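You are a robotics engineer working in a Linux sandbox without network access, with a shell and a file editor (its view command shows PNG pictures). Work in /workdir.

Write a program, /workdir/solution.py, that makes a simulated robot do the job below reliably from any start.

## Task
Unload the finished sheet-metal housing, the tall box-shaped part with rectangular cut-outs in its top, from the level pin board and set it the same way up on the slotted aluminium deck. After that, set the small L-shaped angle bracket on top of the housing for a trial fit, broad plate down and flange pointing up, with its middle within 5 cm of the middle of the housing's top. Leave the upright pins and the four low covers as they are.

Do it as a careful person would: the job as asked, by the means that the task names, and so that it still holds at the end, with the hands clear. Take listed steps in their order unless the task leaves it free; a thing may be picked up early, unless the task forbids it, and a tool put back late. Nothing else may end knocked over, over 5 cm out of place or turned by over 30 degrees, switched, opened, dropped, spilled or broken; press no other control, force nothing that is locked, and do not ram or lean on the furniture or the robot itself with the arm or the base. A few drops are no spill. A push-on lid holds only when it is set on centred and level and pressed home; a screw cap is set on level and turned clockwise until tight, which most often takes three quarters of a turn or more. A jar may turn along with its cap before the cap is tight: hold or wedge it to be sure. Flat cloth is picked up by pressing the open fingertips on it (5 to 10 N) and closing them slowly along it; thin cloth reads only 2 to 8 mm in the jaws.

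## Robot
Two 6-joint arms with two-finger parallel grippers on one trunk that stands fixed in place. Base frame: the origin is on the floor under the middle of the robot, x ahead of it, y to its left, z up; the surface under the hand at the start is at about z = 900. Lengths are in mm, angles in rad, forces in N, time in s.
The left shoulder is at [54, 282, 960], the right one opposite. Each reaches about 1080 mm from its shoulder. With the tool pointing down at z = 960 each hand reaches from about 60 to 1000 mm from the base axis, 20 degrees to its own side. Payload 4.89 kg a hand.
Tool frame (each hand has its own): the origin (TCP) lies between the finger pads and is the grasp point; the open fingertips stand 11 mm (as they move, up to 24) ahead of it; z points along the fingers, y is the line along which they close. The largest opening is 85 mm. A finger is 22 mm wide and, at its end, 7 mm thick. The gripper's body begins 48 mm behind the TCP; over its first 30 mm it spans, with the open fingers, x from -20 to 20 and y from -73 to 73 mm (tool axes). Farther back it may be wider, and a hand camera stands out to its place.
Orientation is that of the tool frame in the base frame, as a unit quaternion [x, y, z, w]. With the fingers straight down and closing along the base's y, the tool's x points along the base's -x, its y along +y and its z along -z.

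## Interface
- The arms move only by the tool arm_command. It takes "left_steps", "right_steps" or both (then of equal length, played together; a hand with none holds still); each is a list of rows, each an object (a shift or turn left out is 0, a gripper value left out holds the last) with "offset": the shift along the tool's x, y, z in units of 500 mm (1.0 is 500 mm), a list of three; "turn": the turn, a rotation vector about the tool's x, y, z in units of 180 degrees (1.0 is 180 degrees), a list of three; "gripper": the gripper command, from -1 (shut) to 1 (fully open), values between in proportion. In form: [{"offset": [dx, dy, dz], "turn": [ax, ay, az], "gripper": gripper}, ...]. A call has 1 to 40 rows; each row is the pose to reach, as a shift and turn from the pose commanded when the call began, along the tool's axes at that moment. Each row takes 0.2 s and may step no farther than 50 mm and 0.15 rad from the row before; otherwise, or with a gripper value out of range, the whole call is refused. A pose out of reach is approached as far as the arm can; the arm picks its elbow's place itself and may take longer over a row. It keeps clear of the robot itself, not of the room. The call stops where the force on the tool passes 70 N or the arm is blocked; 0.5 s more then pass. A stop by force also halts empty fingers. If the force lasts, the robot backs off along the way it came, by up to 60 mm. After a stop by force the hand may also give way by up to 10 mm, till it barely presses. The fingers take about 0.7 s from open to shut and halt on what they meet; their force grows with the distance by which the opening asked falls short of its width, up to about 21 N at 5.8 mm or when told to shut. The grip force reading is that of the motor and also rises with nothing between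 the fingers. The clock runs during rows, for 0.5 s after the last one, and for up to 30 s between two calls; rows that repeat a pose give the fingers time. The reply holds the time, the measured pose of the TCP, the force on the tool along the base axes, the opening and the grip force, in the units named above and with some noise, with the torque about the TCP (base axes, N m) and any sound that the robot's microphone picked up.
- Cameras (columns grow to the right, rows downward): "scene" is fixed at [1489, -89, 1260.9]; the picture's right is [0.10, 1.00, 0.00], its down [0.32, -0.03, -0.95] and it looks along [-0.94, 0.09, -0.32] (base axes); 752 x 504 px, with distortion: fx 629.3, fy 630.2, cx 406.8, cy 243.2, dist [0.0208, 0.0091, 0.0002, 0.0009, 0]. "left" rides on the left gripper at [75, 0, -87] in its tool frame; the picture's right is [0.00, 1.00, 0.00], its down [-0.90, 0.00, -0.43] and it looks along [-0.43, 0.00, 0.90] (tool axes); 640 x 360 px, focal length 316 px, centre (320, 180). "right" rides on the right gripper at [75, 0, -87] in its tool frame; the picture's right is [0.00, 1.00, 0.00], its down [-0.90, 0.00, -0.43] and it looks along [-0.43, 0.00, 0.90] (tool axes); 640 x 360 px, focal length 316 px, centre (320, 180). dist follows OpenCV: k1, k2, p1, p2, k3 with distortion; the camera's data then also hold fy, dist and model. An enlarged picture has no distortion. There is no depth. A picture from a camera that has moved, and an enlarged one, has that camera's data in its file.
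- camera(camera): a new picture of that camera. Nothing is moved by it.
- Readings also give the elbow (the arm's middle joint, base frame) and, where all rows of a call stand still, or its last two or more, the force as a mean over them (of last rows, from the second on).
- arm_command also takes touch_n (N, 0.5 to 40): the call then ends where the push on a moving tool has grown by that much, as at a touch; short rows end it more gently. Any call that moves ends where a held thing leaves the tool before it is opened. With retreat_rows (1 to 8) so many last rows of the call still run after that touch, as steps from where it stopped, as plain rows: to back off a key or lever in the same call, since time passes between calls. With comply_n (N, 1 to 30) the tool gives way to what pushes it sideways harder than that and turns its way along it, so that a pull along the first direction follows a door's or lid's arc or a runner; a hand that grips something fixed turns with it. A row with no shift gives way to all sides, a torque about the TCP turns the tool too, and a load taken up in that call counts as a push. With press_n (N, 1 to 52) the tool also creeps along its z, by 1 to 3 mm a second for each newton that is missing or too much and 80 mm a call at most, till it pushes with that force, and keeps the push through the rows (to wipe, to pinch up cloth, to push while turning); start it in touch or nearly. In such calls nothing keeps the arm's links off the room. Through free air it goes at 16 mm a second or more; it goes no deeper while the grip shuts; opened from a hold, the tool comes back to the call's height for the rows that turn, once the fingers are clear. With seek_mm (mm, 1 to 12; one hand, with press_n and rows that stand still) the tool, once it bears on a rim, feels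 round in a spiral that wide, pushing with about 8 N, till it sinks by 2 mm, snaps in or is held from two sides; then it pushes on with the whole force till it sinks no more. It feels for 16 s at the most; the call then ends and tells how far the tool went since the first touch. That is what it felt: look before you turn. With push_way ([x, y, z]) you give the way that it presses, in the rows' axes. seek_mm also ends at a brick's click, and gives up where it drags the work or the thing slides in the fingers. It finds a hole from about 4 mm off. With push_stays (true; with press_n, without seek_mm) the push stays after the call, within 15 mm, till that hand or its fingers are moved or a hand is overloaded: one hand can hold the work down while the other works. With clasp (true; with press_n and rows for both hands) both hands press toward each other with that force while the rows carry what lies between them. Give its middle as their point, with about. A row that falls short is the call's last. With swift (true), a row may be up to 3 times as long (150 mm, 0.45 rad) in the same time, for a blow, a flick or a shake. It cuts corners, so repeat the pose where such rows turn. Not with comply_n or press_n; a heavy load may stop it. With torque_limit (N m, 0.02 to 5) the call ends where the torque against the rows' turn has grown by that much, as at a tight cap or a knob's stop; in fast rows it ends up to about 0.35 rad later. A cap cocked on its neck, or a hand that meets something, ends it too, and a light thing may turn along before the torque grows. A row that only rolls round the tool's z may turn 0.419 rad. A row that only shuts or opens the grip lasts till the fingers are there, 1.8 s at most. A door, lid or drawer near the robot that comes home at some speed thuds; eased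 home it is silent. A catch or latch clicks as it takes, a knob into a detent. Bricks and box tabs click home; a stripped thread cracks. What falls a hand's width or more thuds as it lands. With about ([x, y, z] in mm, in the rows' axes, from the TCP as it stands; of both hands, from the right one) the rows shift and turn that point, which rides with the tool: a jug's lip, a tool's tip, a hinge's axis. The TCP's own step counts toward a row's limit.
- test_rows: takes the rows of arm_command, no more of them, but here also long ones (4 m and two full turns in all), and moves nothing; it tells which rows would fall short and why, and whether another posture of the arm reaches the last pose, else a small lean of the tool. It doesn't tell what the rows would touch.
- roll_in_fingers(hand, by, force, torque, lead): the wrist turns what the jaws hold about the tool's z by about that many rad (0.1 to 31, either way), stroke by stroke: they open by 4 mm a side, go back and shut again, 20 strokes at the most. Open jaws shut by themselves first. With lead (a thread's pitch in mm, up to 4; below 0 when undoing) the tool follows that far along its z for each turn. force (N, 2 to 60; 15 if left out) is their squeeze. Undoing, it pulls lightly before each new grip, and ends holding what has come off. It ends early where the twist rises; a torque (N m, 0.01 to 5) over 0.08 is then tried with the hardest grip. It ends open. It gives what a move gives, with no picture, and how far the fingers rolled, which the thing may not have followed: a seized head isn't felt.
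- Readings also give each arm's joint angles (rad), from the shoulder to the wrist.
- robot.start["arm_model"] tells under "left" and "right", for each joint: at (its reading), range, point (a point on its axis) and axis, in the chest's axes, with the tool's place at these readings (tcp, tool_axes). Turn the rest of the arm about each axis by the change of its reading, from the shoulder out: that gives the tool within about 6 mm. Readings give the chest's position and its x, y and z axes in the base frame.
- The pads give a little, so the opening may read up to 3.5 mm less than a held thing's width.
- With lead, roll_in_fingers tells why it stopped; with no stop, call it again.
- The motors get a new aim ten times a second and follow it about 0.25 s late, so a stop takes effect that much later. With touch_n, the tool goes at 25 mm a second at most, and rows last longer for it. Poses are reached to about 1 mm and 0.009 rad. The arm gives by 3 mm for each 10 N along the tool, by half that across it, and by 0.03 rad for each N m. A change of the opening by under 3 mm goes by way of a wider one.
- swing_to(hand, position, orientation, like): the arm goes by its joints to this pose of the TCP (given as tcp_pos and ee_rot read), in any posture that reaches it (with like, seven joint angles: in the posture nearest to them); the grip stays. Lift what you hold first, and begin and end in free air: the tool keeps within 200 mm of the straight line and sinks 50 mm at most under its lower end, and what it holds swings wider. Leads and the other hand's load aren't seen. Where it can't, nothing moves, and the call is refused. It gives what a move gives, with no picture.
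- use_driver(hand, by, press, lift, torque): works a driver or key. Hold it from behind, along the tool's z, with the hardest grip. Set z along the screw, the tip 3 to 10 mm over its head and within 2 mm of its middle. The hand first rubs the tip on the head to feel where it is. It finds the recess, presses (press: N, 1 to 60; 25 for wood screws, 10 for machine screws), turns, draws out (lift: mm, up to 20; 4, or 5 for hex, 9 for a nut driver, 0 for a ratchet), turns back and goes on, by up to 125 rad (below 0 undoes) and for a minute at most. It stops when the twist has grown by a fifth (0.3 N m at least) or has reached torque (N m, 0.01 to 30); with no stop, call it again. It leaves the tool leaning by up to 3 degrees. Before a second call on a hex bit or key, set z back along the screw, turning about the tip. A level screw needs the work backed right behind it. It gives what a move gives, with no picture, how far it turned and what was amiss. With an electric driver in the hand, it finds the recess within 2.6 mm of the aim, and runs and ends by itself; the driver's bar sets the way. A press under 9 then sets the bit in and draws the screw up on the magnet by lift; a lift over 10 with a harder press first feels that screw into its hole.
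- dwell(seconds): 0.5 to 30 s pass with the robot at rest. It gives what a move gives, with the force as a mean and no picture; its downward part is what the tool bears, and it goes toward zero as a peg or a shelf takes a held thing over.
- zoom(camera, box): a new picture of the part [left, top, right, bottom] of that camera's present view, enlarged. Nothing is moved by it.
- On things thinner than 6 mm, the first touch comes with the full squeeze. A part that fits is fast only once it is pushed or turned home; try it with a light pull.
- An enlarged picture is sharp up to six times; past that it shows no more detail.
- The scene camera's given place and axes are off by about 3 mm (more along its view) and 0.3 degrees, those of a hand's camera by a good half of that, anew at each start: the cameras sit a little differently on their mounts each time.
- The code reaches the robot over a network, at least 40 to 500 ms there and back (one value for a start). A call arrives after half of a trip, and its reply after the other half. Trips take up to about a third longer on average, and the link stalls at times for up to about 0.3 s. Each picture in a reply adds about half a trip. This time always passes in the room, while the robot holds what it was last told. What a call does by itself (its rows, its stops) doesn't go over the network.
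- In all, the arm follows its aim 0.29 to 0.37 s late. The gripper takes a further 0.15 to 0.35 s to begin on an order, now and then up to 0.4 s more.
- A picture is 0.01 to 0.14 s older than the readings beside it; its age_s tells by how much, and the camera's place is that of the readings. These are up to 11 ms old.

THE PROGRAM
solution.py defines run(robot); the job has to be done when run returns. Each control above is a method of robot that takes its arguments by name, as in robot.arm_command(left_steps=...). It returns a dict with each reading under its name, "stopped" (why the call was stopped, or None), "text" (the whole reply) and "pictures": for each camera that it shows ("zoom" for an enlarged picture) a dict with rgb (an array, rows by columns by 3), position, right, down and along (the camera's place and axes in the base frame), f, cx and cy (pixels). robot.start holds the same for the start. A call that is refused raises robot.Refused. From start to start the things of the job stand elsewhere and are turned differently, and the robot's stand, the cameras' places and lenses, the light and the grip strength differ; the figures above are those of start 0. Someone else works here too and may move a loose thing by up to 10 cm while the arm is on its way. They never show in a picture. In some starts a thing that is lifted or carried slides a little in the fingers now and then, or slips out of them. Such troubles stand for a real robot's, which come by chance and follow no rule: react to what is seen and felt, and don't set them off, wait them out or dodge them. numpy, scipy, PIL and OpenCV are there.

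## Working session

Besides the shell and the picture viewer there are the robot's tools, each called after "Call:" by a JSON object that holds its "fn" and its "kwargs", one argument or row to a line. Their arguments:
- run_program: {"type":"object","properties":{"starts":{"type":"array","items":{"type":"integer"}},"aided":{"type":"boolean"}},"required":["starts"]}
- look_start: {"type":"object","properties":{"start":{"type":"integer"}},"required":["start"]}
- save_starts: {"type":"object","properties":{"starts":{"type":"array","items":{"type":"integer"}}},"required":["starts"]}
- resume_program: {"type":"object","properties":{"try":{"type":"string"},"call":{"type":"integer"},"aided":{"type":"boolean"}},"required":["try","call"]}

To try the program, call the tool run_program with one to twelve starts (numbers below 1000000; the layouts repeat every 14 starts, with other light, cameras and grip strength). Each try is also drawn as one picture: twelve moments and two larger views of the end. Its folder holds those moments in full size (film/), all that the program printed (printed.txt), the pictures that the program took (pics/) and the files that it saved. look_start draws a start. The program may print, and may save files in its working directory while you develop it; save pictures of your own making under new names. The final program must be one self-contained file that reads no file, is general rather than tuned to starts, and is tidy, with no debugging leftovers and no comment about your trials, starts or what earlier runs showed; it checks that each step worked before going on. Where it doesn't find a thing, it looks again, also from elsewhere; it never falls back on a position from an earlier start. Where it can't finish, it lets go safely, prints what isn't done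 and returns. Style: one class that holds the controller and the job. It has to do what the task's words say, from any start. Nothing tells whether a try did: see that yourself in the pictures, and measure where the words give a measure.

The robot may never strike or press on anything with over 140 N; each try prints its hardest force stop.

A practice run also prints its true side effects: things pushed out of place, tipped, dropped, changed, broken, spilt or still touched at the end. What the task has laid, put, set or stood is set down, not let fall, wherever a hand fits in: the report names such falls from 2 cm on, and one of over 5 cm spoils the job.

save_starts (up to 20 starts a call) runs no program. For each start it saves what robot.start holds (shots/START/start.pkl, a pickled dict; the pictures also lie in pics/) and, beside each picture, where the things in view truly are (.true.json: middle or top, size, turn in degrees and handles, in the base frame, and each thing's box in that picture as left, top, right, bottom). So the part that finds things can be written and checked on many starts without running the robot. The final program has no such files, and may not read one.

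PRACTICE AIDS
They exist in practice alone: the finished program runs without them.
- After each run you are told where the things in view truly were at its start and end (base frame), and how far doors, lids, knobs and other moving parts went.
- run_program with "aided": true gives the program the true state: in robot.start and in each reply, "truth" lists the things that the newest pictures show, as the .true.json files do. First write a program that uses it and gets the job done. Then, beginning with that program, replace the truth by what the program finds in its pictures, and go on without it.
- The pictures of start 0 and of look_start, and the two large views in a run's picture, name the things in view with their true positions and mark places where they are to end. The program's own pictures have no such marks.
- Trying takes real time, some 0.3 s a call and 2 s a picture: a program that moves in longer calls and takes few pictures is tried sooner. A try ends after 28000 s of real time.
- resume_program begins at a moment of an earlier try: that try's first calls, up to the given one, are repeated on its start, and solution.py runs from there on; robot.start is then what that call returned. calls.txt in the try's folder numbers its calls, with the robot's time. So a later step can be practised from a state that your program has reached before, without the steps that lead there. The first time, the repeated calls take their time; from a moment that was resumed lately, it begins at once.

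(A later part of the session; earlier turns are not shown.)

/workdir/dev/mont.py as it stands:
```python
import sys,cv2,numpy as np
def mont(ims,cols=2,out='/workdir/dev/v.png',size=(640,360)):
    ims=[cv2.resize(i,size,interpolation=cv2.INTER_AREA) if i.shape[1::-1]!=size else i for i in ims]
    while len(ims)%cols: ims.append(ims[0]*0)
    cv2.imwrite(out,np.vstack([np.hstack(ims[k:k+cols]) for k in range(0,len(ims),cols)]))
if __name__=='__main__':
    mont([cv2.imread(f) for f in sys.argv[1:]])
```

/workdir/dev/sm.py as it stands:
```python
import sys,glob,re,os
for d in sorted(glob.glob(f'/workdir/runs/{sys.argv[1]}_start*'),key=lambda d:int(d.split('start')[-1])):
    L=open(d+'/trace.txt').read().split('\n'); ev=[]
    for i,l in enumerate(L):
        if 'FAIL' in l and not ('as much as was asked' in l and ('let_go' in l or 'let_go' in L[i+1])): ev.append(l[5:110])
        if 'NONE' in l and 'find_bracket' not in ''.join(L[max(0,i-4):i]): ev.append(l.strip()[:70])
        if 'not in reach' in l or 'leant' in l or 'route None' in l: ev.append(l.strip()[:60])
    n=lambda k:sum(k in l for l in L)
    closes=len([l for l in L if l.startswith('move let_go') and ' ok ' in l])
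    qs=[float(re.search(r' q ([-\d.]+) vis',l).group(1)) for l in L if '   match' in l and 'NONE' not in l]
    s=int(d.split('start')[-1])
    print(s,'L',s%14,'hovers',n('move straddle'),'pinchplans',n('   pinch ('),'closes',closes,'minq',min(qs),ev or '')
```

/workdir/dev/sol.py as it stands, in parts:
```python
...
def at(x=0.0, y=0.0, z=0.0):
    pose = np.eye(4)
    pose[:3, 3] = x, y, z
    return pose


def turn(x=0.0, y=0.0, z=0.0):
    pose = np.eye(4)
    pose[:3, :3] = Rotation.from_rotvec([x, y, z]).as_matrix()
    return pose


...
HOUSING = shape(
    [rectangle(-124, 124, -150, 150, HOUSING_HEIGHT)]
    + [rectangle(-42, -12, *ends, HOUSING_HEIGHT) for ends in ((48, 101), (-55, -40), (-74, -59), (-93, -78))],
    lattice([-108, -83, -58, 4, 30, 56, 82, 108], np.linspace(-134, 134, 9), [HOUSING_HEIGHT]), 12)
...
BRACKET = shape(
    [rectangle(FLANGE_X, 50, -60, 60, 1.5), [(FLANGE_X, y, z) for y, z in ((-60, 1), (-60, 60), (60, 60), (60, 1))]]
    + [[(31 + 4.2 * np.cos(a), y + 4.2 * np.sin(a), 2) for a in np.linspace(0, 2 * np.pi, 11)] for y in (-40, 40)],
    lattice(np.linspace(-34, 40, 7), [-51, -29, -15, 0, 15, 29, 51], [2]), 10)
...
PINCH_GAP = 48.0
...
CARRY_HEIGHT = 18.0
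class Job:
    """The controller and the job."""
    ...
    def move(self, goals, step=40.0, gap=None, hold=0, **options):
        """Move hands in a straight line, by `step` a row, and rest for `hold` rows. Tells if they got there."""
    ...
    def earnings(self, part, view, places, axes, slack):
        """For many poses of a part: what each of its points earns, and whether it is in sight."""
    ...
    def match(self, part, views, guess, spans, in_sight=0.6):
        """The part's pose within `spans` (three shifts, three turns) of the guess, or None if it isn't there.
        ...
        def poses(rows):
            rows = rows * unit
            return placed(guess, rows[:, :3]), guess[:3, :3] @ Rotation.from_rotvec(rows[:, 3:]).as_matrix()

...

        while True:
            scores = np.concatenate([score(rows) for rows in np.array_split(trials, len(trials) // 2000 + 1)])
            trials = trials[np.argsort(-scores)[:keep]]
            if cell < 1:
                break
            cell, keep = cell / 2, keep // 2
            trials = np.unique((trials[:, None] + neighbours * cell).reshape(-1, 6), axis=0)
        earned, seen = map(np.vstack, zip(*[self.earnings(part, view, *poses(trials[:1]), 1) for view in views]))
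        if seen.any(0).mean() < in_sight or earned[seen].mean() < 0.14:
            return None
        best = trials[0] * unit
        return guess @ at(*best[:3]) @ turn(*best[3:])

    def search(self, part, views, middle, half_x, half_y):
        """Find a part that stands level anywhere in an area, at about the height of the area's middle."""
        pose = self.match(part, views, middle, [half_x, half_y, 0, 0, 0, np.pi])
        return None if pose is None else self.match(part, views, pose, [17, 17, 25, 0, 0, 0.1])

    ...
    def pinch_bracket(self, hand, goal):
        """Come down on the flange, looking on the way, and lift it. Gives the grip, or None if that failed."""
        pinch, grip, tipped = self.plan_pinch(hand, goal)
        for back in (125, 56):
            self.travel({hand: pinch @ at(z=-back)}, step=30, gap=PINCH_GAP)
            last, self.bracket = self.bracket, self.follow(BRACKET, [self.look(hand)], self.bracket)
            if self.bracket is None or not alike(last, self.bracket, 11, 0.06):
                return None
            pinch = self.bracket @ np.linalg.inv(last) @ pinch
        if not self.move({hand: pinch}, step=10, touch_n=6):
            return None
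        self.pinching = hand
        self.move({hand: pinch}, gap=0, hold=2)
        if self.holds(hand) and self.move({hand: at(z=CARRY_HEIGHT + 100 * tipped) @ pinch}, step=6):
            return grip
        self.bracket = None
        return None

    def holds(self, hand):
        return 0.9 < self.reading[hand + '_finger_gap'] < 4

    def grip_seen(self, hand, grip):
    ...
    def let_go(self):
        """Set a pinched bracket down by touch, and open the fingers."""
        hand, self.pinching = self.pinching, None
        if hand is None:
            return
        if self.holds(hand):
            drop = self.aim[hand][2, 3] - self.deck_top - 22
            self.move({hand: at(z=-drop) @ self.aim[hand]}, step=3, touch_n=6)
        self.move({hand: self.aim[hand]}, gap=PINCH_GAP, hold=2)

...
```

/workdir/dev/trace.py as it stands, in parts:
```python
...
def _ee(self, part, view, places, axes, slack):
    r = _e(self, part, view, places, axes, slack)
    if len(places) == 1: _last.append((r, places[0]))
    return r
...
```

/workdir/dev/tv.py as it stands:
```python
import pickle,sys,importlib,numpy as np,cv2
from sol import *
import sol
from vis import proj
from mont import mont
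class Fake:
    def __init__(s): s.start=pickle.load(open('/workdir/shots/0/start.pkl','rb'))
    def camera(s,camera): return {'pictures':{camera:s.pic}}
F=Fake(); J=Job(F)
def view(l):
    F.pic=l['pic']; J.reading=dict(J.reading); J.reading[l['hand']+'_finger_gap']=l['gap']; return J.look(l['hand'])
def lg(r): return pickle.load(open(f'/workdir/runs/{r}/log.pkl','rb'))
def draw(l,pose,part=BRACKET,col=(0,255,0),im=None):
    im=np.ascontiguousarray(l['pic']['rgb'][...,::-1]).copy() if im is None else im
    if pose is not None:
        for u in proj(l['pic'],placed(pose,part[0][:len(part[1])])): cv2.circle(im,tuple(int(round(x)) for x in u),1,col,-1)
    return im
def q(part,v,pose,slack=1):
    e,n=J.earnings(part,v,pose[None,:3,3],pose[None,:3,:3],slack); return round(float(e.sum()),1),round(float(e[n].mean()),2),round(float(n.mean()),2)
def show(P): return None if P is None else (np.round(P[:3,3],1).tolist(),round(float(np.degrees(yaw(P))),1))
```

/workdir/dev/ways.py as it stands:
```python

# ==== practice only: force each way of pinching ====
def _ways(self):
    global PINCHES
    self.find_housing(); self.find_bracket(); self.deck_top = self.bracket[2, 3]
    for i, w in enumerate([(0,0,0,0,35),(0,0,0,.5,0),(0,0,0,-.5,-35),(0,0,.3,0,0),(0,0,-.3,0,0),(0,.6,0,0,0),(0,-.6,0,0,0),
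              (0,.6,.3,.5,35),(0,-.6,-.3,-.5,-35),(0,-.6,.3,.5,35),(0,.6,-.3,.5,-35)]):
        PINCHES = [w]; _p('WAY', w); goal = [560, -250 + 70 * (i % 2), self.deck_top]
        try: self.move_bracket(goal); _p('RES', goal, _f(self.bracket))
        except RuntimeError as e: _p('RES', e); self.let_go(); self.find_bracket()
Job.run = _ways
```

```bash
cd /workdir; python3 - <<'E'
import re
T=open('runs/014_start11/trace.txt').read().split('WAY')[1:]
for t in T:
    L=t.split('\n'); n=sum(l.startswith('   pinch (') for l in L)
    print('WAY',L[0],'plans',n,[l for l in L if l.startswith('RES')])
    if n!=1:
        k=0
        for l in L[1:]:
            if l.startswith('   pinch ('): k+=1
            if k==1 and 'stand_by' not in l: print('    ',re.sub(r"\[\('stopped.*\)\] \|",'|',l).replace('the force on the tool changed by as much as was asked','touch')[:170])
E
```

```text
WAY  (0, 0, 0, 0, 35) plans 2 ['RES [560, -250, np.float64(901.5)] ([559.8, -251.1, 907.0], [0.0, 0.0, -28.1])']
        pinch ([635.0, -72.1, 939.5], [-90.4, 155.7, 0.0]) lean [0.0, 0.0, -1.0] 0
     move pinch_bracket t 15.4 ok   | r [632.2, -71.6, 1061.8] F[-0.5, 0.0, 0.0] g48.6 N0.1 q0.346
        match B 1 ([662.5, -125.8, 901.5], [0.0, 0.0, -29.7]) q 0.33 vis 0.96 0.5s pic 4
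     move pinch_bracket t 17.3 ok   | r [640.7, -72.6, 997.0] F[-0.7, -0.7, 0.3] g48.6 N0.1 q0.34
        match B 1 ('NONE', [618.0, -170.0, 904.0]) q 0.38 vis 0.45 0.7s pic 5
     move move_bracket t 19.4 ok   | r [638.2, -70.6, 1037.0] F[-0.4, 0.1, 0.1] g48.6 N0.0 q0.344
     move rise t 20.5 ok   | r [638.8, -70.8, 1071.1] F[0.0, -0.3, -0.4] g48.6 N0.2 q0.344
     move rise t 21.6 ok   | r [638.1, -71.9, 1100.2] F[-0.1, -0.5, -0.2] g48.6 N0.1 q0.342
     move find_bracket t 24.2 ok   | l [562.7, 259.7, 1303.2] F[0.5, 0.3, -0.2] g85.2 N0.1 q0.051 | r [562.2, -259.3, 1303.8] F[-0.5, 0.3, 0.4] g85.2 N0.0 q0.049
        match B 1 ([603.3, -184.5, 901.5], [0.0, 0.0, -28.1]) q 0.33 vis 1.00 1.0s pic 6
        match B 1 ([604.2, -185.0, 897.5], [0.0, 0.0, -28.1]) q 0.31 vis 1.00 0.1s pic 6
     move confirm_bracket t 27.1 ok   | r [625.9, -184.8, 1148.0] F[0.2, 0.1, -0.2] g85.2 N0.0 q0.164
        match B 2 ([604.7, -184.1, 899.5], [0.0, 0.0, -27.6]) q 0.32 vis 1.00 0.5s pic 7
WAY  (0, 0, 0, 0.5, 0) plans 1 ['RES [560, -180, np.float64(901.5)] ([560.9, -182.9, 907.0], [0.0, 0.0, -29.2])']
WAY  (0, 0, 0, -0.5, -35) plans 1 ['RES [560, -250, np.float64(901.5)] ([561.2, -248.7, 908.0], [0.0, 0.0, -27.6])']
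WAY  (0, 0, 0.3, 0, 0) plans 20 ['RES the bracket could not be moved']
        pinch ([517.8, -226.0, 955.0], [88.0, -145.1, -21.9]) lean [-0.26, 0.14, -0.96] 0.3
     move pinch_bracket t 107.0 ok   | r [551.5, -244.5, 1075.1] F[-0.7, 0.5, 0.0] g47.9 N0.0 q0.016
        match B 1 ([564.4, -248.1, 901.5], [0.0, 0.0, -27.6]) q 0.36 vis 0.97 0.5s pic 23
     move pinch_bracket t 108.9 ok   | r [535.7, -232.6, 1001.7] F[0.0, -0.1, 0.8] g47.9 N0.1 q0.038
        match B 1 ([564.2, -248.5, 902.0], [0.0, 0.0, -28.1]) q 0.35 vis 0.91 0.6s pic 24
     move pinch_bracket t 112.5 ok   | r [520.6, -226.0, 950.5] F[-0.3, -0.6, 0.7] g47.9 N0.0 q0.051
     move pinch_bracket t 113.8 ok   | r [523.3, -225.5, 953.5] F[2.5, -3.1, 10.7] g9.7 N32.8 q0.059
     move let_go t 116.0 ok   | r [523.7, -225.6, 953.2] F[0.6, -0.7, 0.0] g47.5 N0.0 q0.058
     move move_bracket t 117.3 ok   | r [531.5, -231.1, 987.0] F[0.5, 0.1, 0.5] g47.5 N0.1 q0.04
     move rise t 118.8 ok   | r [530.4, -231.2, 1071.7] F[0.3, -0.3, 0.9] g47.5 N0.1 q0.04
     move rise t 119.9 ok   | r [529.5, -230.7, 1102.3] F[-0.2, -0.1, -0.1] g47.5 N0.1 q0.042
     move find_bracket t 122.6 ok   | l [564.6, 258.8, 1300.5] F[0.4, -0.4, 0.8] g85.2 N0.0 q0.051 | r [565.0, -261.9, 1300.6] F[-0.4, 0.0, -0.1] g85.3 N0.1 q0.045
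        match B 1 ([563.8, -249.0, 901.5], [0.0, 0.0, -28.1]) q 0.27 vis 1.00 0.9s pic 25
        match B 1 ([562.7, -249.0, 906.0], [0.0, 0.0, -28.6]) q 0.27 vis 1.00 0.1s pic 25
     move confirm_bracket t 125.2 ok   | r [582.6, -247.0, 1149.8] F[-0.2, 0.4, 1.1] g85.3 N0.1 q0.068
        match B 2 ([564.2, -249.3, 902.0], [0.0, 0.0, -28.6]) q 0.30 vis 1.00 0.5s pic 26
WAY  (0, 0, -0.3, 0, 0) plans 1 ['RES [560, -250, np.float64(901.5)] ([560.4, -250.3, 906.5], [0.0, 0.0, -31.3])']
WAY  (0, 0.6, 0, 0, 0) plans 1 ['RES [560, -180, np.float64(901.5)] ([561.0, -182.7, 903.5], [0.0, 0.0, -32.4])']
WAY  (0, -0.6, 0, 0, 0) plans 1 ['RES [560, -250, np.float64(901.5)] ([561.8, -251.4, 902.0], [0.0, 0.0, -31.3])']
WAY  (0, 0.6, 0.3, 0.5, 35) plans 20 ['RES the bracket could not be moved']
        pinch ([538.1, -196.1, 949.0], [-104.3, 120.0, 51.3]) lean [-0.22, 0.58, -0.79] 0.3
     move pinch_bracket t 680.2 ok   | r [567.0, -268.6, 1049.1] F[0.0, -0.1, 0.9] g48.5 N0.0 q-0.22
        match B 1 ([562.3, -253.5, 901.0], [0.0, 0.0, -31.3]) q 0.32 vis 0.69 0.7s pic 120
     move pinch_bracket t 682.2 ok   | r [547.3, -232.9, 990.4] F[1.2, -0.2, -0.4] g48.5 N0.0 q-0.161
        match B 1 ([562.1, -252.8, 901.5], [0.0, 0.0, -31.3]) q 0.33 vis 0.71 0.8s pic 121
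     move pinch_bracket t 686.0 ok   | r [540.6, -195.5, 949.0] F[0.3, 0.3, 0.0] g48.5 N0.0 q-0.091
     move pinch_bracket t 688.0 ok   | r [540.2, -197.6, 952.1] F[-0.3, -0.3, 10.2] g9.9 N34.4 q-0.096
     move let_go t 690.5 ok   | r [540.6, -197.5, 951.6] F[-0.2, -0.6, -0.5] g48.0 N0.0 q-0.096
     move move_bracket t 691.8 ok   | r [546.3, -220.9, 980.1] F[0.4, 0.1, 0.1] g48.0 N0.1 q-0.138
     move rise t 693.3 ok   | r [545.9, -221.8, 1069.6] F[-0.5, -0.1, -0.2] g48.0 N0.1 q-0.14
     move rise t 694.4 ok   | r [547.7, -220.2, 1103.0] F[-0.4, 0.0, 0.0] g48.0 N0.0 q-0.136
     move find_bracket t 697.9 ok   | l [565.0, 260.2, 1302.0] F[0.6, 0.0, 0.2] g85.2 N0.0 q0.047 | r [563.8, -259.6, 1300.2] F[0.1, -0.2, 0.2] g84.6 N0.0 q0.051
        match B 1 ([583.3, -237.2, 901.5], [0.0, 0.0, -2.2]) q 0.32 vis 1.00 1.2s pic 122
        match B 1 ([582.3, -237.2, 909.5], [0.0, 0.0, -2.2]) q 0.33 vis 1.00 0.1s pic 122
     move confirm_bracket t 700.9 ok   | r [602.3, -236.8, 1151.4] F[0.6, 0.3, 0.0] g84.6 N0.1 q0.084
        match B 2 ([582.3, -237.2, 909.5], [0.0, 0.0, -2.2]) q 0.28 vis 1.00 0.6s pic 123
WAY  (0, -0.6, -0.3, -0.5, -35) plans 1 ['RES [560, -250, np.float64(901.5)] ([561.2, -251.7, 899.5], [0.0, 0.0, 28.6])']
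WAY  (0, -0.6, 0.3, 0.5, 35) plans 20 ['RES the bracket could not be moved']
        pinch ([501.4, -244.5, 946.5], [35.1, 144.1, -34.4]) lean [0.34, -0.51, -0.79] 0.3
     move pinch_bracket t 1089.6 ok   | r [455.2, -180.1, 1047.0] F[0.2, 0.3, -0.4] g48.2 N0.0 q0.579
        match B 1 ([554.5, -246.8, 905.0], [0.0, 0.0, 28.6]) q 0.28 vis 1.00 0.6s pic 209
     move pinch_bracket t 1091.6 ok   | r [476.5, -209.0, 997.1] F[-0.5, -0.2, -0.1] g48.2 N0.1 q0.501
        match B 1 ([556.8, -249.0, 903.5], [0.0, 0.0, 28.1]) q 0.26 vis 0.85 0.5s pic 210
     move pinch_bracket t 1095.3 ok   | r [498.1, -244.6, 949.4] F[0.2, -0.3, 0.6] g48.2 N0.2 q0.408
     move pinch_bracket t 1097.3 ok   | r [499.2, -239.4, 954.2] F[1.8, 0.0, 8.7] g10.1 N34.9 q0.414
     move let_go t 1099.7 ok   | r [499.4, -239.5, 954.2] F[-0.1, 0.7, 0.6] g48.4 N0.0 q0.414
     move move_bracket t 1101.0 ok   | r [481.7, -220.2, 981.5] F[0.3, 0.6, -0.3] g48.4 N0.1 q0.473
     move rise t 1102.5 ok   | r [483.6, -220.5, 1070.6] F[0.0, 0.0, 0.3] g48.4 N0.0 q0.471
     move rise t 1103.6 ok   | r [483.3, -221.3, 1102.6] F[-1.0, 0.9, 0.7] g48.4 N0.0 q0.469
     move find_bracket t 1105.9 ok   | l [567.2, 261.5, 1302.2] F[0.2, -0.5, -1.0] g85.2 N0.1 q0.045 | r [566.9, -255.7, 1300.6] F[-0.6, 0.0, 0.2] g85.0 N0.1 q0.056
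        match B 1 ([560.8, -234.1, 901.5], [0.0, 0.0, 46.5]) q 0.30 vis 1.00 1.2s pic 211
        match B 1 ([560.8, -234.1, 901.5], [0.0, 0.0, 46.5]) q 0.30 vis 1.00 0.1s pic 211
     move confirm_bracket t 1108.9 ok   | r [578.1, -236.6, 1151.1] F[0.2, 0.1, -0.1] g85.0 N0.0 q0.089
        match B 2 ([561.5, -233.4, 901.0], [0.0, 0.0, 45.9]) q 0.32 vis 1.00 0.6s pic 212
WAY  (0, 0.6, -0.3, 0.5, -35) plans 1 ['RES [560, -250, np.float64(901.5)] ([562.2, -252.1, 903.5], [0.0, 0.0, -20.0])']
```

```bash
cd /workdir; python3 - <<'E'
s=open('dev/sol.py').read()
def rep(a,b):
    global s
    assert s.count(a)==1,(s.count(a),a)
    s=s.replace(a,b)
rep("if self.holds(hand) and self.move({hand: at(z=CARRY_HEIGHT + 100 * tipped) @ pinch}, step=6):",
    "if self.move({hand: at(z=CARRY_HEIGHT + 100 * tipped) @ pinch}, step=6) and self.holds(hand):")
rep('''    def holds(self, hand):
        return 0.9 < self.reading[hand + '_finger_gap'] < 4
''','''    def holds(self, hand, widest=4.0):
        return 0.9 < self.reading[hand + '_finger_gap'] < widest
''')
rep('''        if self.holds(hand):
            drop''','''        if self.holds(hand, PINCH_GAP):
            drop''')
open('dev/sol.py','w').write(s)
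s=open('dev/ways.py').read()
i=s.index('[(0,0,0,0,35)'); j=s.index(']):')
s=s[:i]+'[(0,0,.2,0,0),(0,0,.3,0,0),(0,.6,.3,.5,35),(0,-.6,.3,.5,35),(0,0,.3,-.5,-35),(1,0,.1,0,0)'+s[j:]
s=s.replace("        try:","        _n[:] = [0]\n        try:")
s+='''
_n = [0]; _pp = Job.plan_pinch
def _lim(self, *a):
    _n[0] += 1
    if _n[0] > 3: raise RuntimeError('too many')
    return _pp(self, *a)
Job.plan_pinch = _lim
'''
open('dev/ways.py','w').write(s)
E
cat dev/sol.py dev/trace.py dev/ways.py > solution.py
cat > dev/wy.py <<'E'
import re,sys
T=open(f'/workdir/runs/{sys.argv[1]}/trace.txt').read().split('WAY')[1:]
for t in T:
    L=t.split('\n'); n=sum(l.startswith('   pinch (') for l in L)
    print('WAY',L[0],'plans',n,[l for l in L if l.startswith('RES')])
    k=0
    for l in L[1:]:
        if l.startswith('   pinch ('): k+=1
        if k==1 and (re.search(r' g1?\d\.\d ',l) or 'vis 0.[3-7]' in l or 'match' in l and on): print('    ',re.sub(r"\[\('stopped.*\)\] \|",'|',l).replace('the force on the tool changed by as much as was asked','touch')[:150])
        on=l.startswith('move carry_b')
E
```

```text
(no output)
```

Call:
{"fn": "run_program", "kwargs": {
  "starts": [11]
}}

```text
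start 11: the program ran to its end; ended at 186 s after 122 calls; force stops 0; side effects: none; picture: runs/015_start11/film.png
truly, at the start (base frame, mm): bent metal housing middle [939.0, 113.0, 867.0], turned 90.0 degrees; slotted aluminium deck top [510.0, 230.0, 900.0], turned 90.0 degrees; bent angle bracket middle [660.0, -124.0, 930.0], turned -30.0 degrees
truly, at the end (base frame, mm): bent metal housing middle [939.0, 113.0, 867.0], turned 90.0 degrees; slotted aluminium deck top [510.0, 230.0, 900.0], turned 90.0 degrees; bent angle bracket middle [559.0, -180.0, 930.0], turned -28.0 degrees
```

```bash
cd /workdir; python3 dev/wy.py 015_start11
```

```text
WAY  (0, 0, 0.2, 0, 0) plans 2 ['RES [560, -250, np.float64(901.5)] ([562.8, -250.9, 904.5], [0.0, 0.0, -26.5])']
WAY  (0, 0, 0.3, 0, 0) plans 1 ['RES [560, -180, np.float64(901.5)] ([559.2, -181.3, 907.0], [0.0, 0.0, -26.5])']
     move pinch_bracket t 61.3 ok   | r [522.3, -229.6, 954.9] F[0.9, -1.5, 9.0] g9.6 N33.3 q0.054
     move pinch_bracket t 63.6 ok   | r [519.4, -229.6, 992.4] F[0.4, 0.2, -1.1] g2.2 N28.7 q0.04
     move carry_bracket t 65.2 ok   | r [516.5, -158.3, 966.9] F[0.7, 0.8, -1.4] g2.2 N28.7 q0.264
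        match B 1 ([561.4, -181.5, 920.9], [0.5, -0.1, -26.2]) q 0.36 vis 0.70 0.4s pic 14
     move let_go t 68.8 FAIL stopped in row 9 (right hand): touch; the  | r [516.2, -158.0, 949.9] F[-0.5, 0.4, -0.2] g2.2 N29.1 q0.264 goal [516.5, -158.3
WAY  (0, 0.6, 0.3, 0.5, 35) plans 1 ['RES [560, -250, np.float64(901.5)] ([560.9, -250.6, 901.5], [0.0, 0.0, -27.0])']
     move pinch_bracket t 88.0 ok   | r [535.6, -127.8, 953.3] F[0.6, 1.2, 9.2] g9.2 N35.7 q0.042
     move pinch_bracket t 90.3 ok   | r [533.7, -128.1, 991.2] F[0.4, -0.2, -1.3] g1.7 N28.7 q0.045
     move carry_bracket t 92.2 ok   | r [530.1, -196.8, 966.4] F[0.2, 0.5, -0.5] g1.7 N28.4 q-0.082
        match B 1 ([563.3, -251.1, 917.0], [0.6, 0.4, -26.7]) q 0.26 vis 0.57 0.5s pic 19
     move let_go t 96.0 FAIL stopped in row 9 (right hand): touch; the  | r [532.6, -196.1, 948.5] F[0.0, 0.4, -0.1] g1.7 N28.4 q-0.08 goal [530.1, -196.8,
WAY  (0, -0.6, 0.3, 0.5, 35) plans 1 ['RES [560, -180, np.float64(901.5)] ([561.5, -183.0, 903.0], [0.0, 0.0, -27.0])']
     move pinch_bracket t 121.9 ok   | r [537.7, -194.4, 954.3] F[0.5, -2.3, 8.4] g10.3 N35.2 q0.393
     move pinch_bracket t 124.2 ok   | r [537.5, -194.5, 996.4] F[0.7, -0.1, -0.7] g1.8 N28.8 q0.386
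     move carry_bracket t 126.1 ok   | r [532.2, -127.1, 965.6] F[0.1, -0.5, -1.6] g1.8 N29.2 q0.457
        match B 1 ([561.6, -181.0, 918.0], [1.4, 0.2, -26.9]) q 0.39 vis 0.75 0.3s pic 26
     move let_go t 129.2 FAIL stopped in row 9 (right hand): touch; the  | r [531.1, -127.6, 950.0] F[-0.7, 0.6, 0.6] g1.8 N28.6 q0.463 goal [532.2, -127.1
WAY  (0, 0, 0.3, -0.5, -35) plans 1 ['RES [560, -250, np.float64(901.5)] ([561.2, -252.7, 906.5], [0.0, 0.0, -28.1])']
     move pinch_bracket t 147.0 ok   | r [502.9, -195.1, 954.2] F[0.5, -2.3, 9.4] g10.0 N33.1 q0.077
     move pinch_bracket t 149.3 ok   | r [500.6, -194.6, 995.1] F[-0.3, 0.4, -1.3] g2.4 N29.2 q0.051
     move carry_bracket t 151.2 ok   | r [501.2, -257.5, 965.7] F[-0.4, -0.6, -1.6] g2.4 N29.0 q0.068
        match B 1 ([562.7, -250.2, 919.4], [-0.2, -0.2, -27.5]) q 0.38 vis 0.43 0.4s pic 31
     move let_go t 154.6 FAIL stopped in row 8 (right hand): touch; the  | r [502.0, -259.3, 949.9] F[0.3, -0.2, -1.2] g2.4 N28.9 q0.061 goal [501.2, -257.
WAY  (1, 0, 0.1, 0, 0) plans 1 ['RES [560, -180, np.float64(901.5)] ([558.0, -178.0, 906.0], [0.0, 0.0, -28.1])']
     move pinch_bracket t 174.5 ok   | r [520.2, -228.2, 947.9] F[2.3, -1.2, 6.6] g2.4 N29.1 q0.103
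     move pinch_bracket t 176.2 ok   | r [519.6, -226.0, 968.3] F[-1.1, -0.1, -0.5] g2.3 N29.1 q0.093
     move carry_bracket t 177.7 ok   | r [515.4, -156.7, 962.1] F[-0.1, 0.5, -0.5] g2.3 N28.8 q0.257
        match B 1 ([557.6, -178.9, 919.5], [0.2, 1.9, -28.1]) q 0.38 vis 0.68 0.4s pic 36
     move let_go t 181.2 FAIL stopped in row 9 (right hand): touch; the  | r [515.9, -156.7, 945.4] F[0.6, 1.0, 0.6] g2.3 N29.1 q0.258 goal [515.4, -156.7,
```

```bash
cd /workdir; cat dev/sol.py dev/trace.py > solution.py; cp dev/sol.py dev/sol_v2.py
```

```text
(no output)
```

Call:
{"fn": "run_program", "kwargs": {
  "starts": [200,201,202,203,204,205,206,207,208,209,210,211]
}}

```text
start 200: the program ran to its end; ended at 105 s after 56 calls; force stops 0; side effects: none; picture: runs/016_start200/film.png
truly, at the start (base frame, mm): bent metal housing middle [839.0, 13.0, 867.0], turned 90.0 degrees; slotted aluminium deck top [410.0, 130.0, 900.0], turned 90.0 degrees; bent angle bracket middle [527.0, -327.0, 930.0], turned 170.0 degrees
truly, at the end (base frame, mm): bent metal housing middle [459.0, 12.0, 942.0], turned 90.0 degrees; bent angle bracket middle [460.0, 14.0, 1015.0], turned 169.0 degrees
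truly, parts that move: gauge probe slides from 0 (shut) to 28 (open) mm: -0 at the start, -0 to -0 on the way, -0 at the end; clipped blank flange turns from -100 (shut) to 100 (open) degrees: -0 at the start, -0 to -0 on the way, -0 at the end
Done: the housing stands on the deck, with the bracket 3 mm from the middle of its top.

start 201: the program ran to its end; ended at 105 s after 57 calls; force stops 0; side effects: none; picture: runs/016_start201/film.png
truly, at the start (base frame, mm): bent metal housing middle [939.0, 63.0, 867.0], turned 90.0 degrees; slotted aluminium deck top [510.0, 180.0, 900.0], turned 90.0 degrees; bent angle bracket middle [631.0, -233.0, 930.0], turned 148.0 degrees
truly, at the end (base frame, mm): bent metal housing middle [562.0, 81.0, 942.0], turned 90.0 degrees; bent angle bracket middle [561.0, 79.0, 1015.0], turned 147.0 degrees
truly, parts that move: clipped blank flange turns from -100 (shut) to 100 (open) degrees: -0 at the start, -0 to -0 on the way, -0 at the end
Done: the housing stands on the deck, with the bracket 2 mm from the middle of its top.

start 202: the program ran to its end; ended at 147 s after 69 calls; force stops 0; side effects: none; picture: runs/016_start202/film.png
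truly, at the start (base frame, mm): bent metal housing middle [839.0, 13.0, 867.0], turned 90.0 degrees; slotted aluminium deck top [410.0, 130.0, 900.0], turned 90.0 degrees; bent angle bracket middle [445.0, -406.0, 930.0], turned -11.0 degrees; bent metal cover middle [810.0, -532.0, 842.0], turned 90.0 degrees
truly, at the end (base frame, mm): bent metal housing middle [458.0, -35.0, 942.0], turned 90.0 degrees; slotted aluminium deck top [410.0, 130.0, 900.0], turned 90.0 degrees; bent angle bracket middle [459.0, -32.0, 1015.0], turned -11.0 degrees
truly, parts that move: clipped blank flange turns from -100 (shut) to 100 (open) degrees: -0 at the start, -0 to -0 on the way, -0 at the end
Done: the housing stands on the deck, with the bracket 2 mm from the middle of its top.

start 203: the program ran to its end; ended at 141 s after 75 calls; force stops 0; side effects: none; picture: runs/016_start203/film.png
truly, at the start (base frame, mm): bent metal housing middle [889.0, 63.0, 867.0], turned 90.0 degrees; slotted aluminium deck top [460.0, 180.0, 900.0], turned 90.0 degrees; bent angle bracket middle [359.0, -185.0, 930.0], turned -97.0 degrees
truly, at the end (base frame, mm): bent metal housing middle [542.0, 121.0, 942.0], turned 90.0 degrees; bent angle bracket middle [544.0, 124.0, 1015.0], turned -97.0 degrees
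truly, parts that move: clipped blank flange turns from -100 (shut) to 100 (open) degrees: -0 at the start, -0 to -0 on the way, -0 at the end
Done: the housing stands on the deck, with the bracket 3 mm from the middle of its top.

start 204: the program ran to its end; ended at 113 s after 57 calls; force stops 0; side effects: none; picture: runs/016_start204/film.png
truly, at the start (base frame, mm): bent metal housing middle [889.0, 63.0, 867.0], turned 90.0 degrees; slotted aluminium deck top [460.0, 180.0, 900.0], turned 90.0 degrees; bent angle bracket middle [408.0, -102.0, 930.0], turned -68.0 degrees
truly, at the end (base frame, mm): bent metal housing middle [540.0, 141.0, 942.0], turned 90.0 degrees; bent angle bracket middle [539.0, 139.0, 1015.0], turned -68.0 degrees
truly, parts that move: clipped blank flange turns from -100 (shut) to 100 (open) degrees: -0 at the start, -0 to -0 on the way, -0 at the end
Done: the housing stands on the deck, with the bracket 7 mm from the middle of its top.

start 205: the program ran to its end; ended at 141 s after 59 calls; force stops 0; side effects: none; picture: runs/016_start205/film.png
truly, at the start (base frame, mm): bent metal housing middle [889.0, 63.0, 867.0], turned 90.0 degrees; slotted aluminium deck top [460.0, 180.0, 900.0], turned 90.0 degrees; bent angle bracket middle [407.0, -407.0, 930.0], turned 6.0 degrees
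truly, at the end (base frame, mm): bent metal housing middle [512.0, 63.0, 942.0], turned 90.0 degrees; bent angle bracket middle [513.0, 64.0, 1015.0], turned 6.0 degrees
truly, parts that move: clipped blank flange turns from -100 (shut) to 100 (open) degrees: -0 at the start, -0 to -0 on the way, -0 at the end
Done: the housing stands on the deck, with the bracket 4 mm from the middle of its top.

start 206: the program ran to its end; ended at 107 s after 57 calls; force stops 0; side effects: none; picture: runs/016_start206/film.png
truly, at the start (base frame, mm): bent metal housing middle [839.0, 63.0, 867.0], turned 90.0 degrees; slotted aluminium deck top [410.0, 180.0, 900.0], turned 90.0 degrees; bent angle bracket middle [604.0, -389.0, 930.0], turned 69.0 degrees
truly, at the end (base frame, mm): bent metal housing middle [461.0, 60.0, 942.0], turned 90.0 degrees; bent angle bracket middle [465.0, 62.0, 1015.0], turned 69.0 degrees
truly, parts that move: clipped blank flange turns from -100 (shut) to 100 (open) degrees: -0 at the start, -0 to -0 on the way, -0 at the end
Done: the housing stands on the deck, with the bracket 7 mm from the middle of its top.

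start 207: the program ran to its end; ended at 128 s after 58 calls; force stops 0; side effects: none; picture: runs/016_start207/film.png
truly, at the start (base frame, mm): bent metal housing middle [939.0, 113.0, 867.0], turned 90.0 degrees; slotted aluminium deck top [510.0, 230.0, 900.0], turned 90.0 degrees; bent angle bracket middle [660.0, -124.0, 930.0], turned -30.0 degrees
truly, at the end (base frame, mm): bent metal housing middle [560.0, 194.0, 942.0], turned 90.0 degrees; bent angle bracket middle [560.0, 195.0, 1015.0], turned -30.0 degrees
truly, parts that move: clipped blank flange turns from -100 (shut) to 100 (open) degrees: -0 at the start, -0 to -0 on the way, -0 at the end
Done: the housing stands on the deck, with the bracket 3 mm from the middle of its top.

start 208: the program ran to its end; ended at 110 s after 58 calls; force stops 0; side effects: none; picture: runs/016_start208/film.png
truly, at the start (base frame, mm): bent metal housing middle [889.0, 63.0, 867.0], turned 90.0 degrees; slotted aluminium deck top [460.0, 180.0, 900.0], turned 90.0 degrees; bent angle bracket middle [290.0, -293.0, 930.0], turned -83.0 degrees
truly, at the end (base frame, mm): bent metal housing middle [511.0, 60.0, 942.0], turned 90.0 degrees; bent angle bracket middle [506.0, 57.0, 1015.0], turned -83.0 degrees
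truly, parts that move: clipped blank flange turns from -100 (shut) to 100 (open) degrees: -0 at the start, -0 to -0 on the way, -0 at the end
Done: the housing stands on the deck, with the bracket 8 mm from the middle of its top.

start 209: the program ran to its end; ended at 114 s after 59 calls; force stops 0; side effects: none; picture: runs/016_start209/film.png
truly, at the start (base frame, mm): bent metal housing middle [889.0, 63.0, 867.0], turned 90.0 degrees; slotted aluminium deck top [460.0, 180.0, 900.0], turned 90.0 degrees; bent angle bracket middle [578.0, -275.0, 930.0], turned 8.0 degrees
truly, at the end (base frame, mm): bent metal housing middle [509.0, 74.0, 942.0], turned 90.0 degrees; bent angle bracket middle [510.0, 74.0, 1015.0], turned 8.0 degrees
truly, parts that move: clipped blank flange turns from -100 (shut) to 100 (open) degrees: -0 at the start, -0 to -0 on the way, -0 at the end
Done: the housing stands on the deck, with the bracket 3 mm from the middle of its top.

start 210: the program ran to its end; ended at 135 s after 73 calls; force stops 0; side effects: none; picture: runs/016_start210/film.png
truly, at the start (base frame, mm): bent metal housing middle [889.0, 13.0, 867.0], turned 90.0 degrees; slotted aluminium deck top [460.0, 130.0, 900.0], turned 90.0 degrees; bent angle bracket middle [351.0, -201.0, 930.0], turned -128.0 degrees
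truly, at the end (base frame, mm): bent metal housing middle [539.0, 74.0, 942.0], turned 90.0 degrees; bent angle bracket middle [541.0, 78.0, 1015.0], turned -124.0 degrees
truly, parts that move: clipped blank flange turns from -100 (shut) to 100 (open) degrees: -0 at the start, -0 to -0 on the way, -0 at the end
Done: the housing stands on the deck, with the bracket 3 mm from the middle of its top.

start 211: the program ran to its end; ended at 127 s after 57 calls; force stops 0; side effects: none; picture: runs/016_start211/film.png
truly, at the start (base frame, mm): bent metal housing middle [889.0, 113.0, 867.0], turned 90.0 degrees; slotted aluminium deck top [460.0, 230.0, 900.0], turned 90.0 degrees; bent angle bracket middle [444.0, -308.0, 930.0], turned -177.0 degrees
truly, at the end (base frame, mm): bent metal housing middle [512.0, 112.0, 942.0], turned 90.0 degrees; bent angle bracket middle [512.0, 113.0, 1015.0], turned -177.0 degrees
truly, parts that move: clipped blank flange turns from -100 (shut) to 100 (open) degrees: -0 at the start, -0 to -0 on the way, -0 at the end
Done: the housing stands on the deck, with the bracket 2 mm from the middle of its top.
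```

```bash
cd /workdir; python3 dev/sm.py 016
```

```text
200 L 4 hovers 4 pinchplans 1 closes 1 minq 0.22 
201 L 5 hovers 4 pinchplans 1 closes 1 minq 0.25 
202 L 6 hovers 7 pinchplans 1 closes 1 minq 0.26 ["match H 2 ('NONE', [807.0, -40.0, 824.0]) q 0.28 vis 0.52 1.0s pic 7"]
203 L 7 hovers 4 pinchplans 2 closes 2 minq 0.21 
204 L 8 hovers 4 pinchplans 1 closes 1 minq 0.18 
205 L 9 hovers 4 pinchplans 1 closes 1 minq 0.17 
206 L 10 hovers 4 pinchplans 1 closes 1 minq 0.14 
207 L 11 hovers 4 pinchplans 1 closes 1 minq 0.24 
208 L 12 hovers 4 pinchplans 1 closes 1 minq 0.17 
209 L 13 hovers 4 pinchplans 1 closes 1 minq 0.24 
210 L 0 hovers 4 pinchplans 2 closes 1 minq 0.25 ["match B 1 ('NONE', [402.0, -262.0, 898.0]) q 0.29 vis 0.53 0.5s pic 13"]
211 L 1 hovers 4 pinchplans 1 closes 1 minq 0.19 
```

```bash
cd /workdir; for s in 204 205 206 208 211; do grep -B1 "q 0.1[0-9] vis" runs/016_start$s/trace.txt | paste - - | awk -v s=$s '{print s,$2,substr($0,index($0,"match"))}' | cut -c1-130; done; grep -A7 "^move carry_bracket" runs/016_start203/trace.txt | grep "match\|carry_b" | cut -c1-120
```

```text
204 fit_bracket match H 2 ([543.9, 139.6, 897.8], [0.0, 0.0, 0.2]) q 0.18 vis 1.00 0.7s pic 16
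205 find_bracket match B 1 ([410.1, -405.3, 900.0], [-0.0, -0.0, -179.6]) q 0.17 vis 0.90 1.0s pic 2
205 B match B 1 ([410.6, -408.3, 888.0], [-0.0, -0.0, -179.6]) q 0.17 vis 0.91 0.1s pic 2	
206 fit_bracket match H 2 ([458.7, 63.1, 898.2], [0.0, 0.0, 0.2]) q 0.14 vis 0.90 0.8s pic 16
208 H match H 2 ([508.9, 58.8, 901.3], [0.0, 0.0, 0.2]) q 0.21 vis 0.88 0.7s pic 18	   match B 2 ([508.6, 52.4, 982.3], [0.0, 0.0,
211 fit_bracket match H 2 ([509.9, 111.5, 900.4], [0.0, 0.0, -0.2]) q 0.19 vis 0.88 0.6s pic 16
move carry_bracket t 99.9 ok   | r [392.7, -83.9, 958.8] F[0.2, 1.2, 0.4] g2.0 N38.1 q0.504
   match B 1 ([383.8, -132.9, 900.5], [0.0, -0.5, -97.1]) q 0.34 vis 0.74 0.5s pic 14
   match B 1 ([383.4, -133.1, 901.0], [-0.0, -0.0, -96.7]) q 0.35 vis 1.00 0.5s pic 15
move carry_bracket t 120.8 ok   | r [392.0, -81.5, 954.5] F[-0.1, 0.7, -1.1] g2.3 N37.7 q0.557
   match B 1 ([386.0, -129.5, 918.4], [0.1, 0.1, -96.5]) q 0.30 vis 0.69 0.5s pic 18
move carry_bracket t 123.6 ok   | r [392.7, -82.1, 1048.1] F[-0.2, -0.1, -0.9] g2.3 N37.2 q0.555
move carry_bracket t 127.3 ok   | r [548.0, 172.9, 1048.3] F[0.3, -0.3, -1.3] g2.3 N38.1 q0.744
   match B 1 ([542.4, 124.3, 1011.2], [0.5, -0.4, -96.5]) q 0.34 vis 0.69 0.4s pic 19
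   match B 1 ([542.2, 123.2, 984.0], [-0.0, -0.0, -96.7]) q 0.35 vis 1.00 0.5s pic 20
```

```bash
cd /workdir/dev; python3 - <<'E'
from tv import *
rows=[]
for r,H in (('016_start206',at(458.7,63.1,898.2)@turn(z=0.003)),('016_start204',at(543.9,139.6,897.8)@turn(z=.003))):
    L=lg(r); rows.append(np.hstack([draw(L[i],H,HOUSING) for i in (15,16)]))
    for i in (15,16):
        v=view(L[i]); e,n=J.earnings(HOUSING,v,H[None,:3,3],H[None,:3,:3],1); k=len(HOUSING[1]); e=e[0];n=n[0]
        print(r,i,'outline',e[:92][n[:92]].mean().round(2),'cuts',e[92:k][n[92:k]].mean().round(2),'bare',e[k:][n[k:]].mean().round(2),k,len(e))
cv2.imwrite('v.png',np.vstack(rows))
E
```

```text
016_start206 15 outline -0.08 cuts -0.15 bare 0.04 138 210
016_start206 16 outline 0.54 cuts 0.45 bare 0.08 138 210
016_start204 15 outline 0.3 cuts -0.02 bare 0.06 138 210
016_start204 16 outline 0.49 cuts 0.06 bare 0.04 138 210
```

View /workdir/dev/v.png

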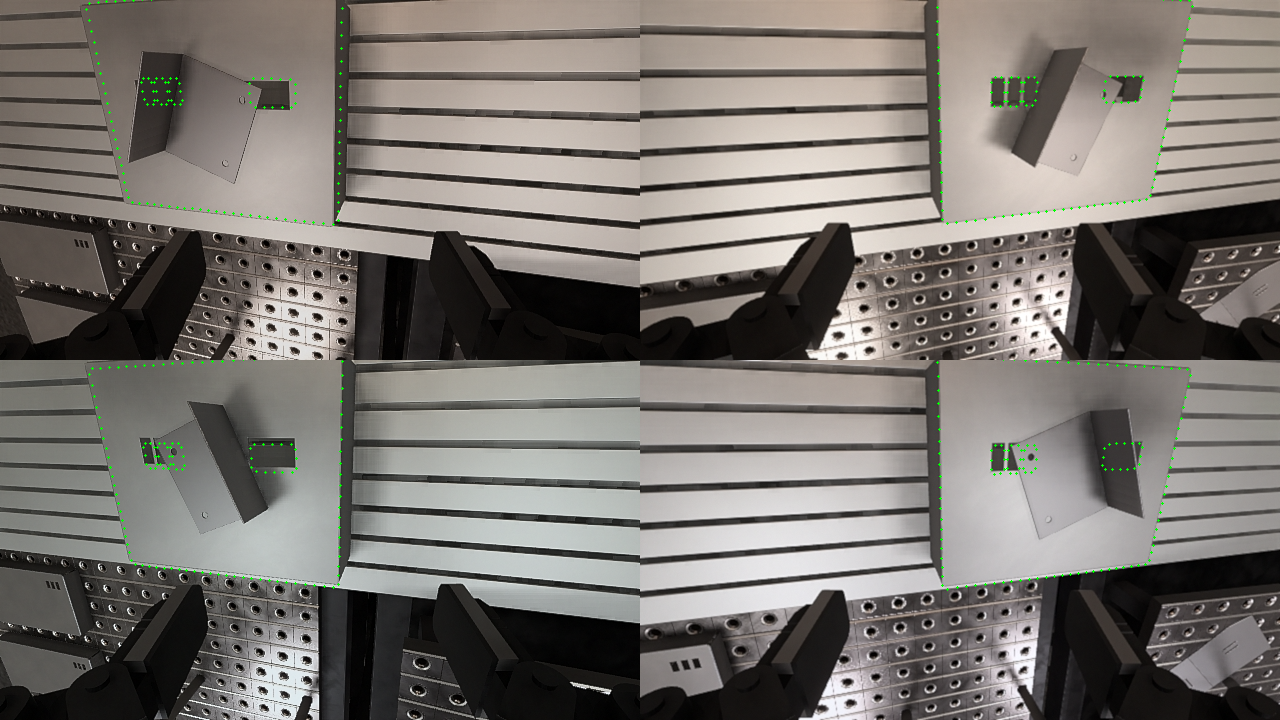

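```bash
cd /workdir/dev; python3 - <<'E'
s=open('sol.py').read()
def rep(a,b):
    global s
    assert s.count(a)==1,(s.count(a),a)
    s=s.replace(a,b)
rep('''        earned, seen = map(np.vstack, zip(*[self.earnings(part, view, *poses(trials[:1]), 1) for view in views]))
''','''        # The cameras disagree by a few mm, so each judges the pose near by that suits it best.
        near = poses(trials[0] + np.vstack([neighbours * 2.5, neighbours * 5]))
        verdicts = [max(zip(*self.earnings(part, view, *near, 1)), key=lambda pair: pair[0].sum()) for view in views]
        earned, seen = map(np.array, zip(*verdicts))
''')
open('sol.py','w').write(s)
s=open('trace.py').read()
rep('''    if len(places) == 1: _last.append((r, places[0]))''','''    i = r[0].sum(1).argmax(); _last.append(((r[0][i].copy(), r[1][i].copy()), places[i])); del _last[:-3]''')
open('trace.py','w').write(s)
E
cat > qs.py <<'E'
from tv import *
import glob,re
last=[]
_e=Job.earnings
def ee(s,part,v,pl,ax,sl):
    r=_e(s,part,v,pl,ax,sl); i=r[0].sum(1).argmax(); last.append((r[0][i].copy(),r[1][i].copy())); del last[:-3]; return r
Job.earnings=ee
def Q(n):
    e,s=map(np.array,zip(*last[-n:])); return round(float(e[s].mean()),2),round(float(s.any(0).mean()),2)
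for d in sorted(glob.glob('../runs/016_start*')):
    r=d[8:]; L=lg(r); T=open(d+'/trace.txt').read()
    ms=re.findall(r'match H 2 \(\[(.*?)\], \[(.*?)\]\) q (\S+) .* pic (\d+)',T)
    out=[]
    for m in (ms[1],ms[3],ms[-1]):
        vs=[view(L[int(m[3])+k]) for k in (-1,0)]; J.match(HOUSING,vs,at(*eval(m[0])),[9,9,7,0,0,.05]); out.append((m[2],Q(2)[0]))
    p=eval(ms[1][0]); vs=[view(L[0]),view(L[1])]
    J.match(HOUSING,vs,at(p[0]-400,30,900),[130,250,0,0,0,np.pi]); f1=Q(2)
    vs=[view(L[int(ms[3][3])+k]) for k in (-1,0)]; J.match(HOUSING,vs,at(p[0],p[1]-330,825),[125,125,7,0,0,.5]); f2=Q(2)
    J.match(BRACKET,vs,at(p[0],p[1],910),[125,125,7,0,0,np.pi]); f3=Q(2)
    vs=[view(L[0])]; J.match(BRACKET,vs,at(p[0]-380,200,900),[200,200,0,0,0,np.pi]); f4=Q(1)
    print(r,'true',out,'false H',f1,f2,'B',f3,f4,flush=True)
E
python3 qs.py
```

```text
016_start200 true [('0.37', 0.37), ('0.29', 0.36), ('0.28', 0.28)] false H (0.3, 0.24) (0.24, 0.17) B (0.19, 0.73) (0.35, 0.28)
016_start201 true [('0.36', 0.38), ('0.34', 0.36), ('0.27', 0.28)] false H (0.46, 0.18) (0.26, 0.2) B (0.21, 0.7) (0.31, 0.35)
016_start202 true [('0.32', 0.37), ('0.30', 0.41), ('0.26', 0.29)] false H (0.35, 0.2) (0.12, 0.48) B (0.12, 0.82) (0.32, 0.28)
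016_start203 true [('0.36', 0.37), ('0.29', 0.36), ('0.26', 0.27)] false H (0.42, 0.18) (0.22, 0.24) B (0.15, 0.99) (0.4, 0.34)
016_start204 true [('0.39', 0.4), ('0.26', 0.32), ('0.18', 0.25)] false H (0.15, 0.36) (0.25, 0.25) B (0.2, 0.72) (0.4, 0.28)
016_start205 true [('0.34', 0.37), ('0.35', 0.4), ('0.23', 0.29)] false H (0.13, 0.37) (0.28, 0.18) B (0.24, 0.73) (0.37, 0.34)
016_start206 true [('0.30', 0.37), ('0.26', 0.38), ('0.14', 0.26)] false H (0.33, 0.23) (0.22, 0.24) B (0.21, 0.73) (0.38, 0.28)
016_start207 true [('0.37', 0.37), ('0.24', 0.35), ('0.26', 0.3)] false H (0.12, 0.42) (0.2, 0.24) B (0.14, 0.92) (0.36, 0.34)
016_start208 true [('0.35', 0.38), ('0.33', 0.31), ('0.21', 0.24)] false H (0.27, 0.24) (0.21, 0.23) B (0.2, 0.75) (0.34, 0.32)
016_start209 true [('0.33', 0.38), ('0.36', 0.38), ('0.24', 0.28)] false H (0.42, 0.18) (0.2, 0.24) B (0.21, 0.73) (0.32, 0.34)
016_start210 true [('0.38', 0.38), ('0.32', 0.37), ('0.25', 0.28)] false H (0.44, 0.18) (0.26, 0.18) B (0.16, 0.91) (0.3, 0.34)
016_start211 true [('0.36', 0.38), ('0.25', 0.33), ('0.19', 0.25)] false H (0.42, 0.18) (0.27, 0.18) B (0.23, 0.73) (0.3, 0.34)
```

```bash
cd /workdir/dev; python3 - <<'E'
import glob,re,collections,numpy as np
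D=collections.defaultdict(list)
for d in sorted(glob.glob('../runs/0*_start*')):
    if int(d[8:11])<9: continue
    try: L=open(d+'/trace.txt').read().split('\n')
    except: continue
    who=''
    for l in L:
        if l.startswith('move'): who=l.split()[1]
        m=re.match(r'   match (.) (\d) (\(.*\)) q (\S+) vis (\S+)',l)
        if m: D[m[1],m[2],who,'NONE' in m[3]].append((float(m[4]),float(m[5]),d[8:]))
for k,v in sorted(D.items()):
    v.sort(); print(k,len(v),[x[0] for x in v[:7]],'med',v[len(v)//2][0],'max',v[-1][0],'minvis',min(x[1] for x in v))
E
```

```text
('B', '1', 'carry_bracket', False) 123 [0.15, 0.18, 0.23, 0.25, 0.26, 0.26, 0.26] med 0.31 max 0.41 minvis 0.41
('B', '1', 'find_bracket', False) 230 [0.16, 0.17, 0.17, 0.17, 0.19, 0.2, 0.21] med 0.29 max 0.35 minvis 0.72
('B', '1', 'find_bracket', True) 20 [0.29, 0.3, 0.31, 0.31, 0.31, 0.31, 0.31] med 0.32 max 0.34 minvis 0.34
('B', '1', 'move_bracket', False) 2 [0.28, 0.29] med 0.29 max 0.29 minvis 1.0
('B', '1', 'pinch_bracket', False) 264 [0.21, 0.23, 0.25, 0.25, 0.25, 0.25, 0.25] med 0.33 max 0.41 minvis 0.64
('B', '1', 'pinch_bracket', True) 20 [0.29, 0.31, 0.32, 0.33, 0.33, 0.33, 0.33] med 0.34 max 0.38 minvis 0.45
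('B', '1', 'rise', False) 76 [0.24, 0.25, 0.25, 0.25, 0.25, 0.26, 0.26] med 0.33 max 0.38 minvis 0.64
('B', '1', 'rise', True) 2 [0.44, 0.44] med 0.44 max 0.44 minvis 0.41
('B', '2', 'confirm_bracket', False) 115 [0.18, 0.2, 0.22, 0.23, 0.25, 0.25, 0.26] med 0.3 max 0.35 minvis 1.0
('B', '2', 'fit_bracket', False) 43 [0.17, 0.18, 0.2, 0.2, 0.2, 0.21, 0.21] med 0.25 max 0.32 minvis 1.0
('H', '2', 'find_housing', False) 102 [0.23, 0.26, 0.26, 0.27, 0.27, 0.28, 0.28] med 0.35 max 0.39 minvis 1.0
('H', '2', 'fit_bracket', False) 43 [0.14, 0.18, 0.19, 0.2, 0.21, 0.21, 0.22] med 0.26 max 0.29 minvis 0.88
('H', '2', 'rise', False) 44 [0.3, 0.3, 0.31, 0.31, 0.31, 0.32, 0.32] med 0.37 max 0.43 minvis 0.79
('H', '2', 'straddle_housing', False) 150 [0.18, 0.22, 0.23, 0.24, 0.24, 0.25, 0.25] med 0.34 max 0.43 minvis 0.62
('H', '2', 'straddle_housing', True) 11 [0.22, 0.22, 0.22, 0.27, 0.28, 0.3, 0.31] med 0.3 max 0.37 minvis 0.43
```

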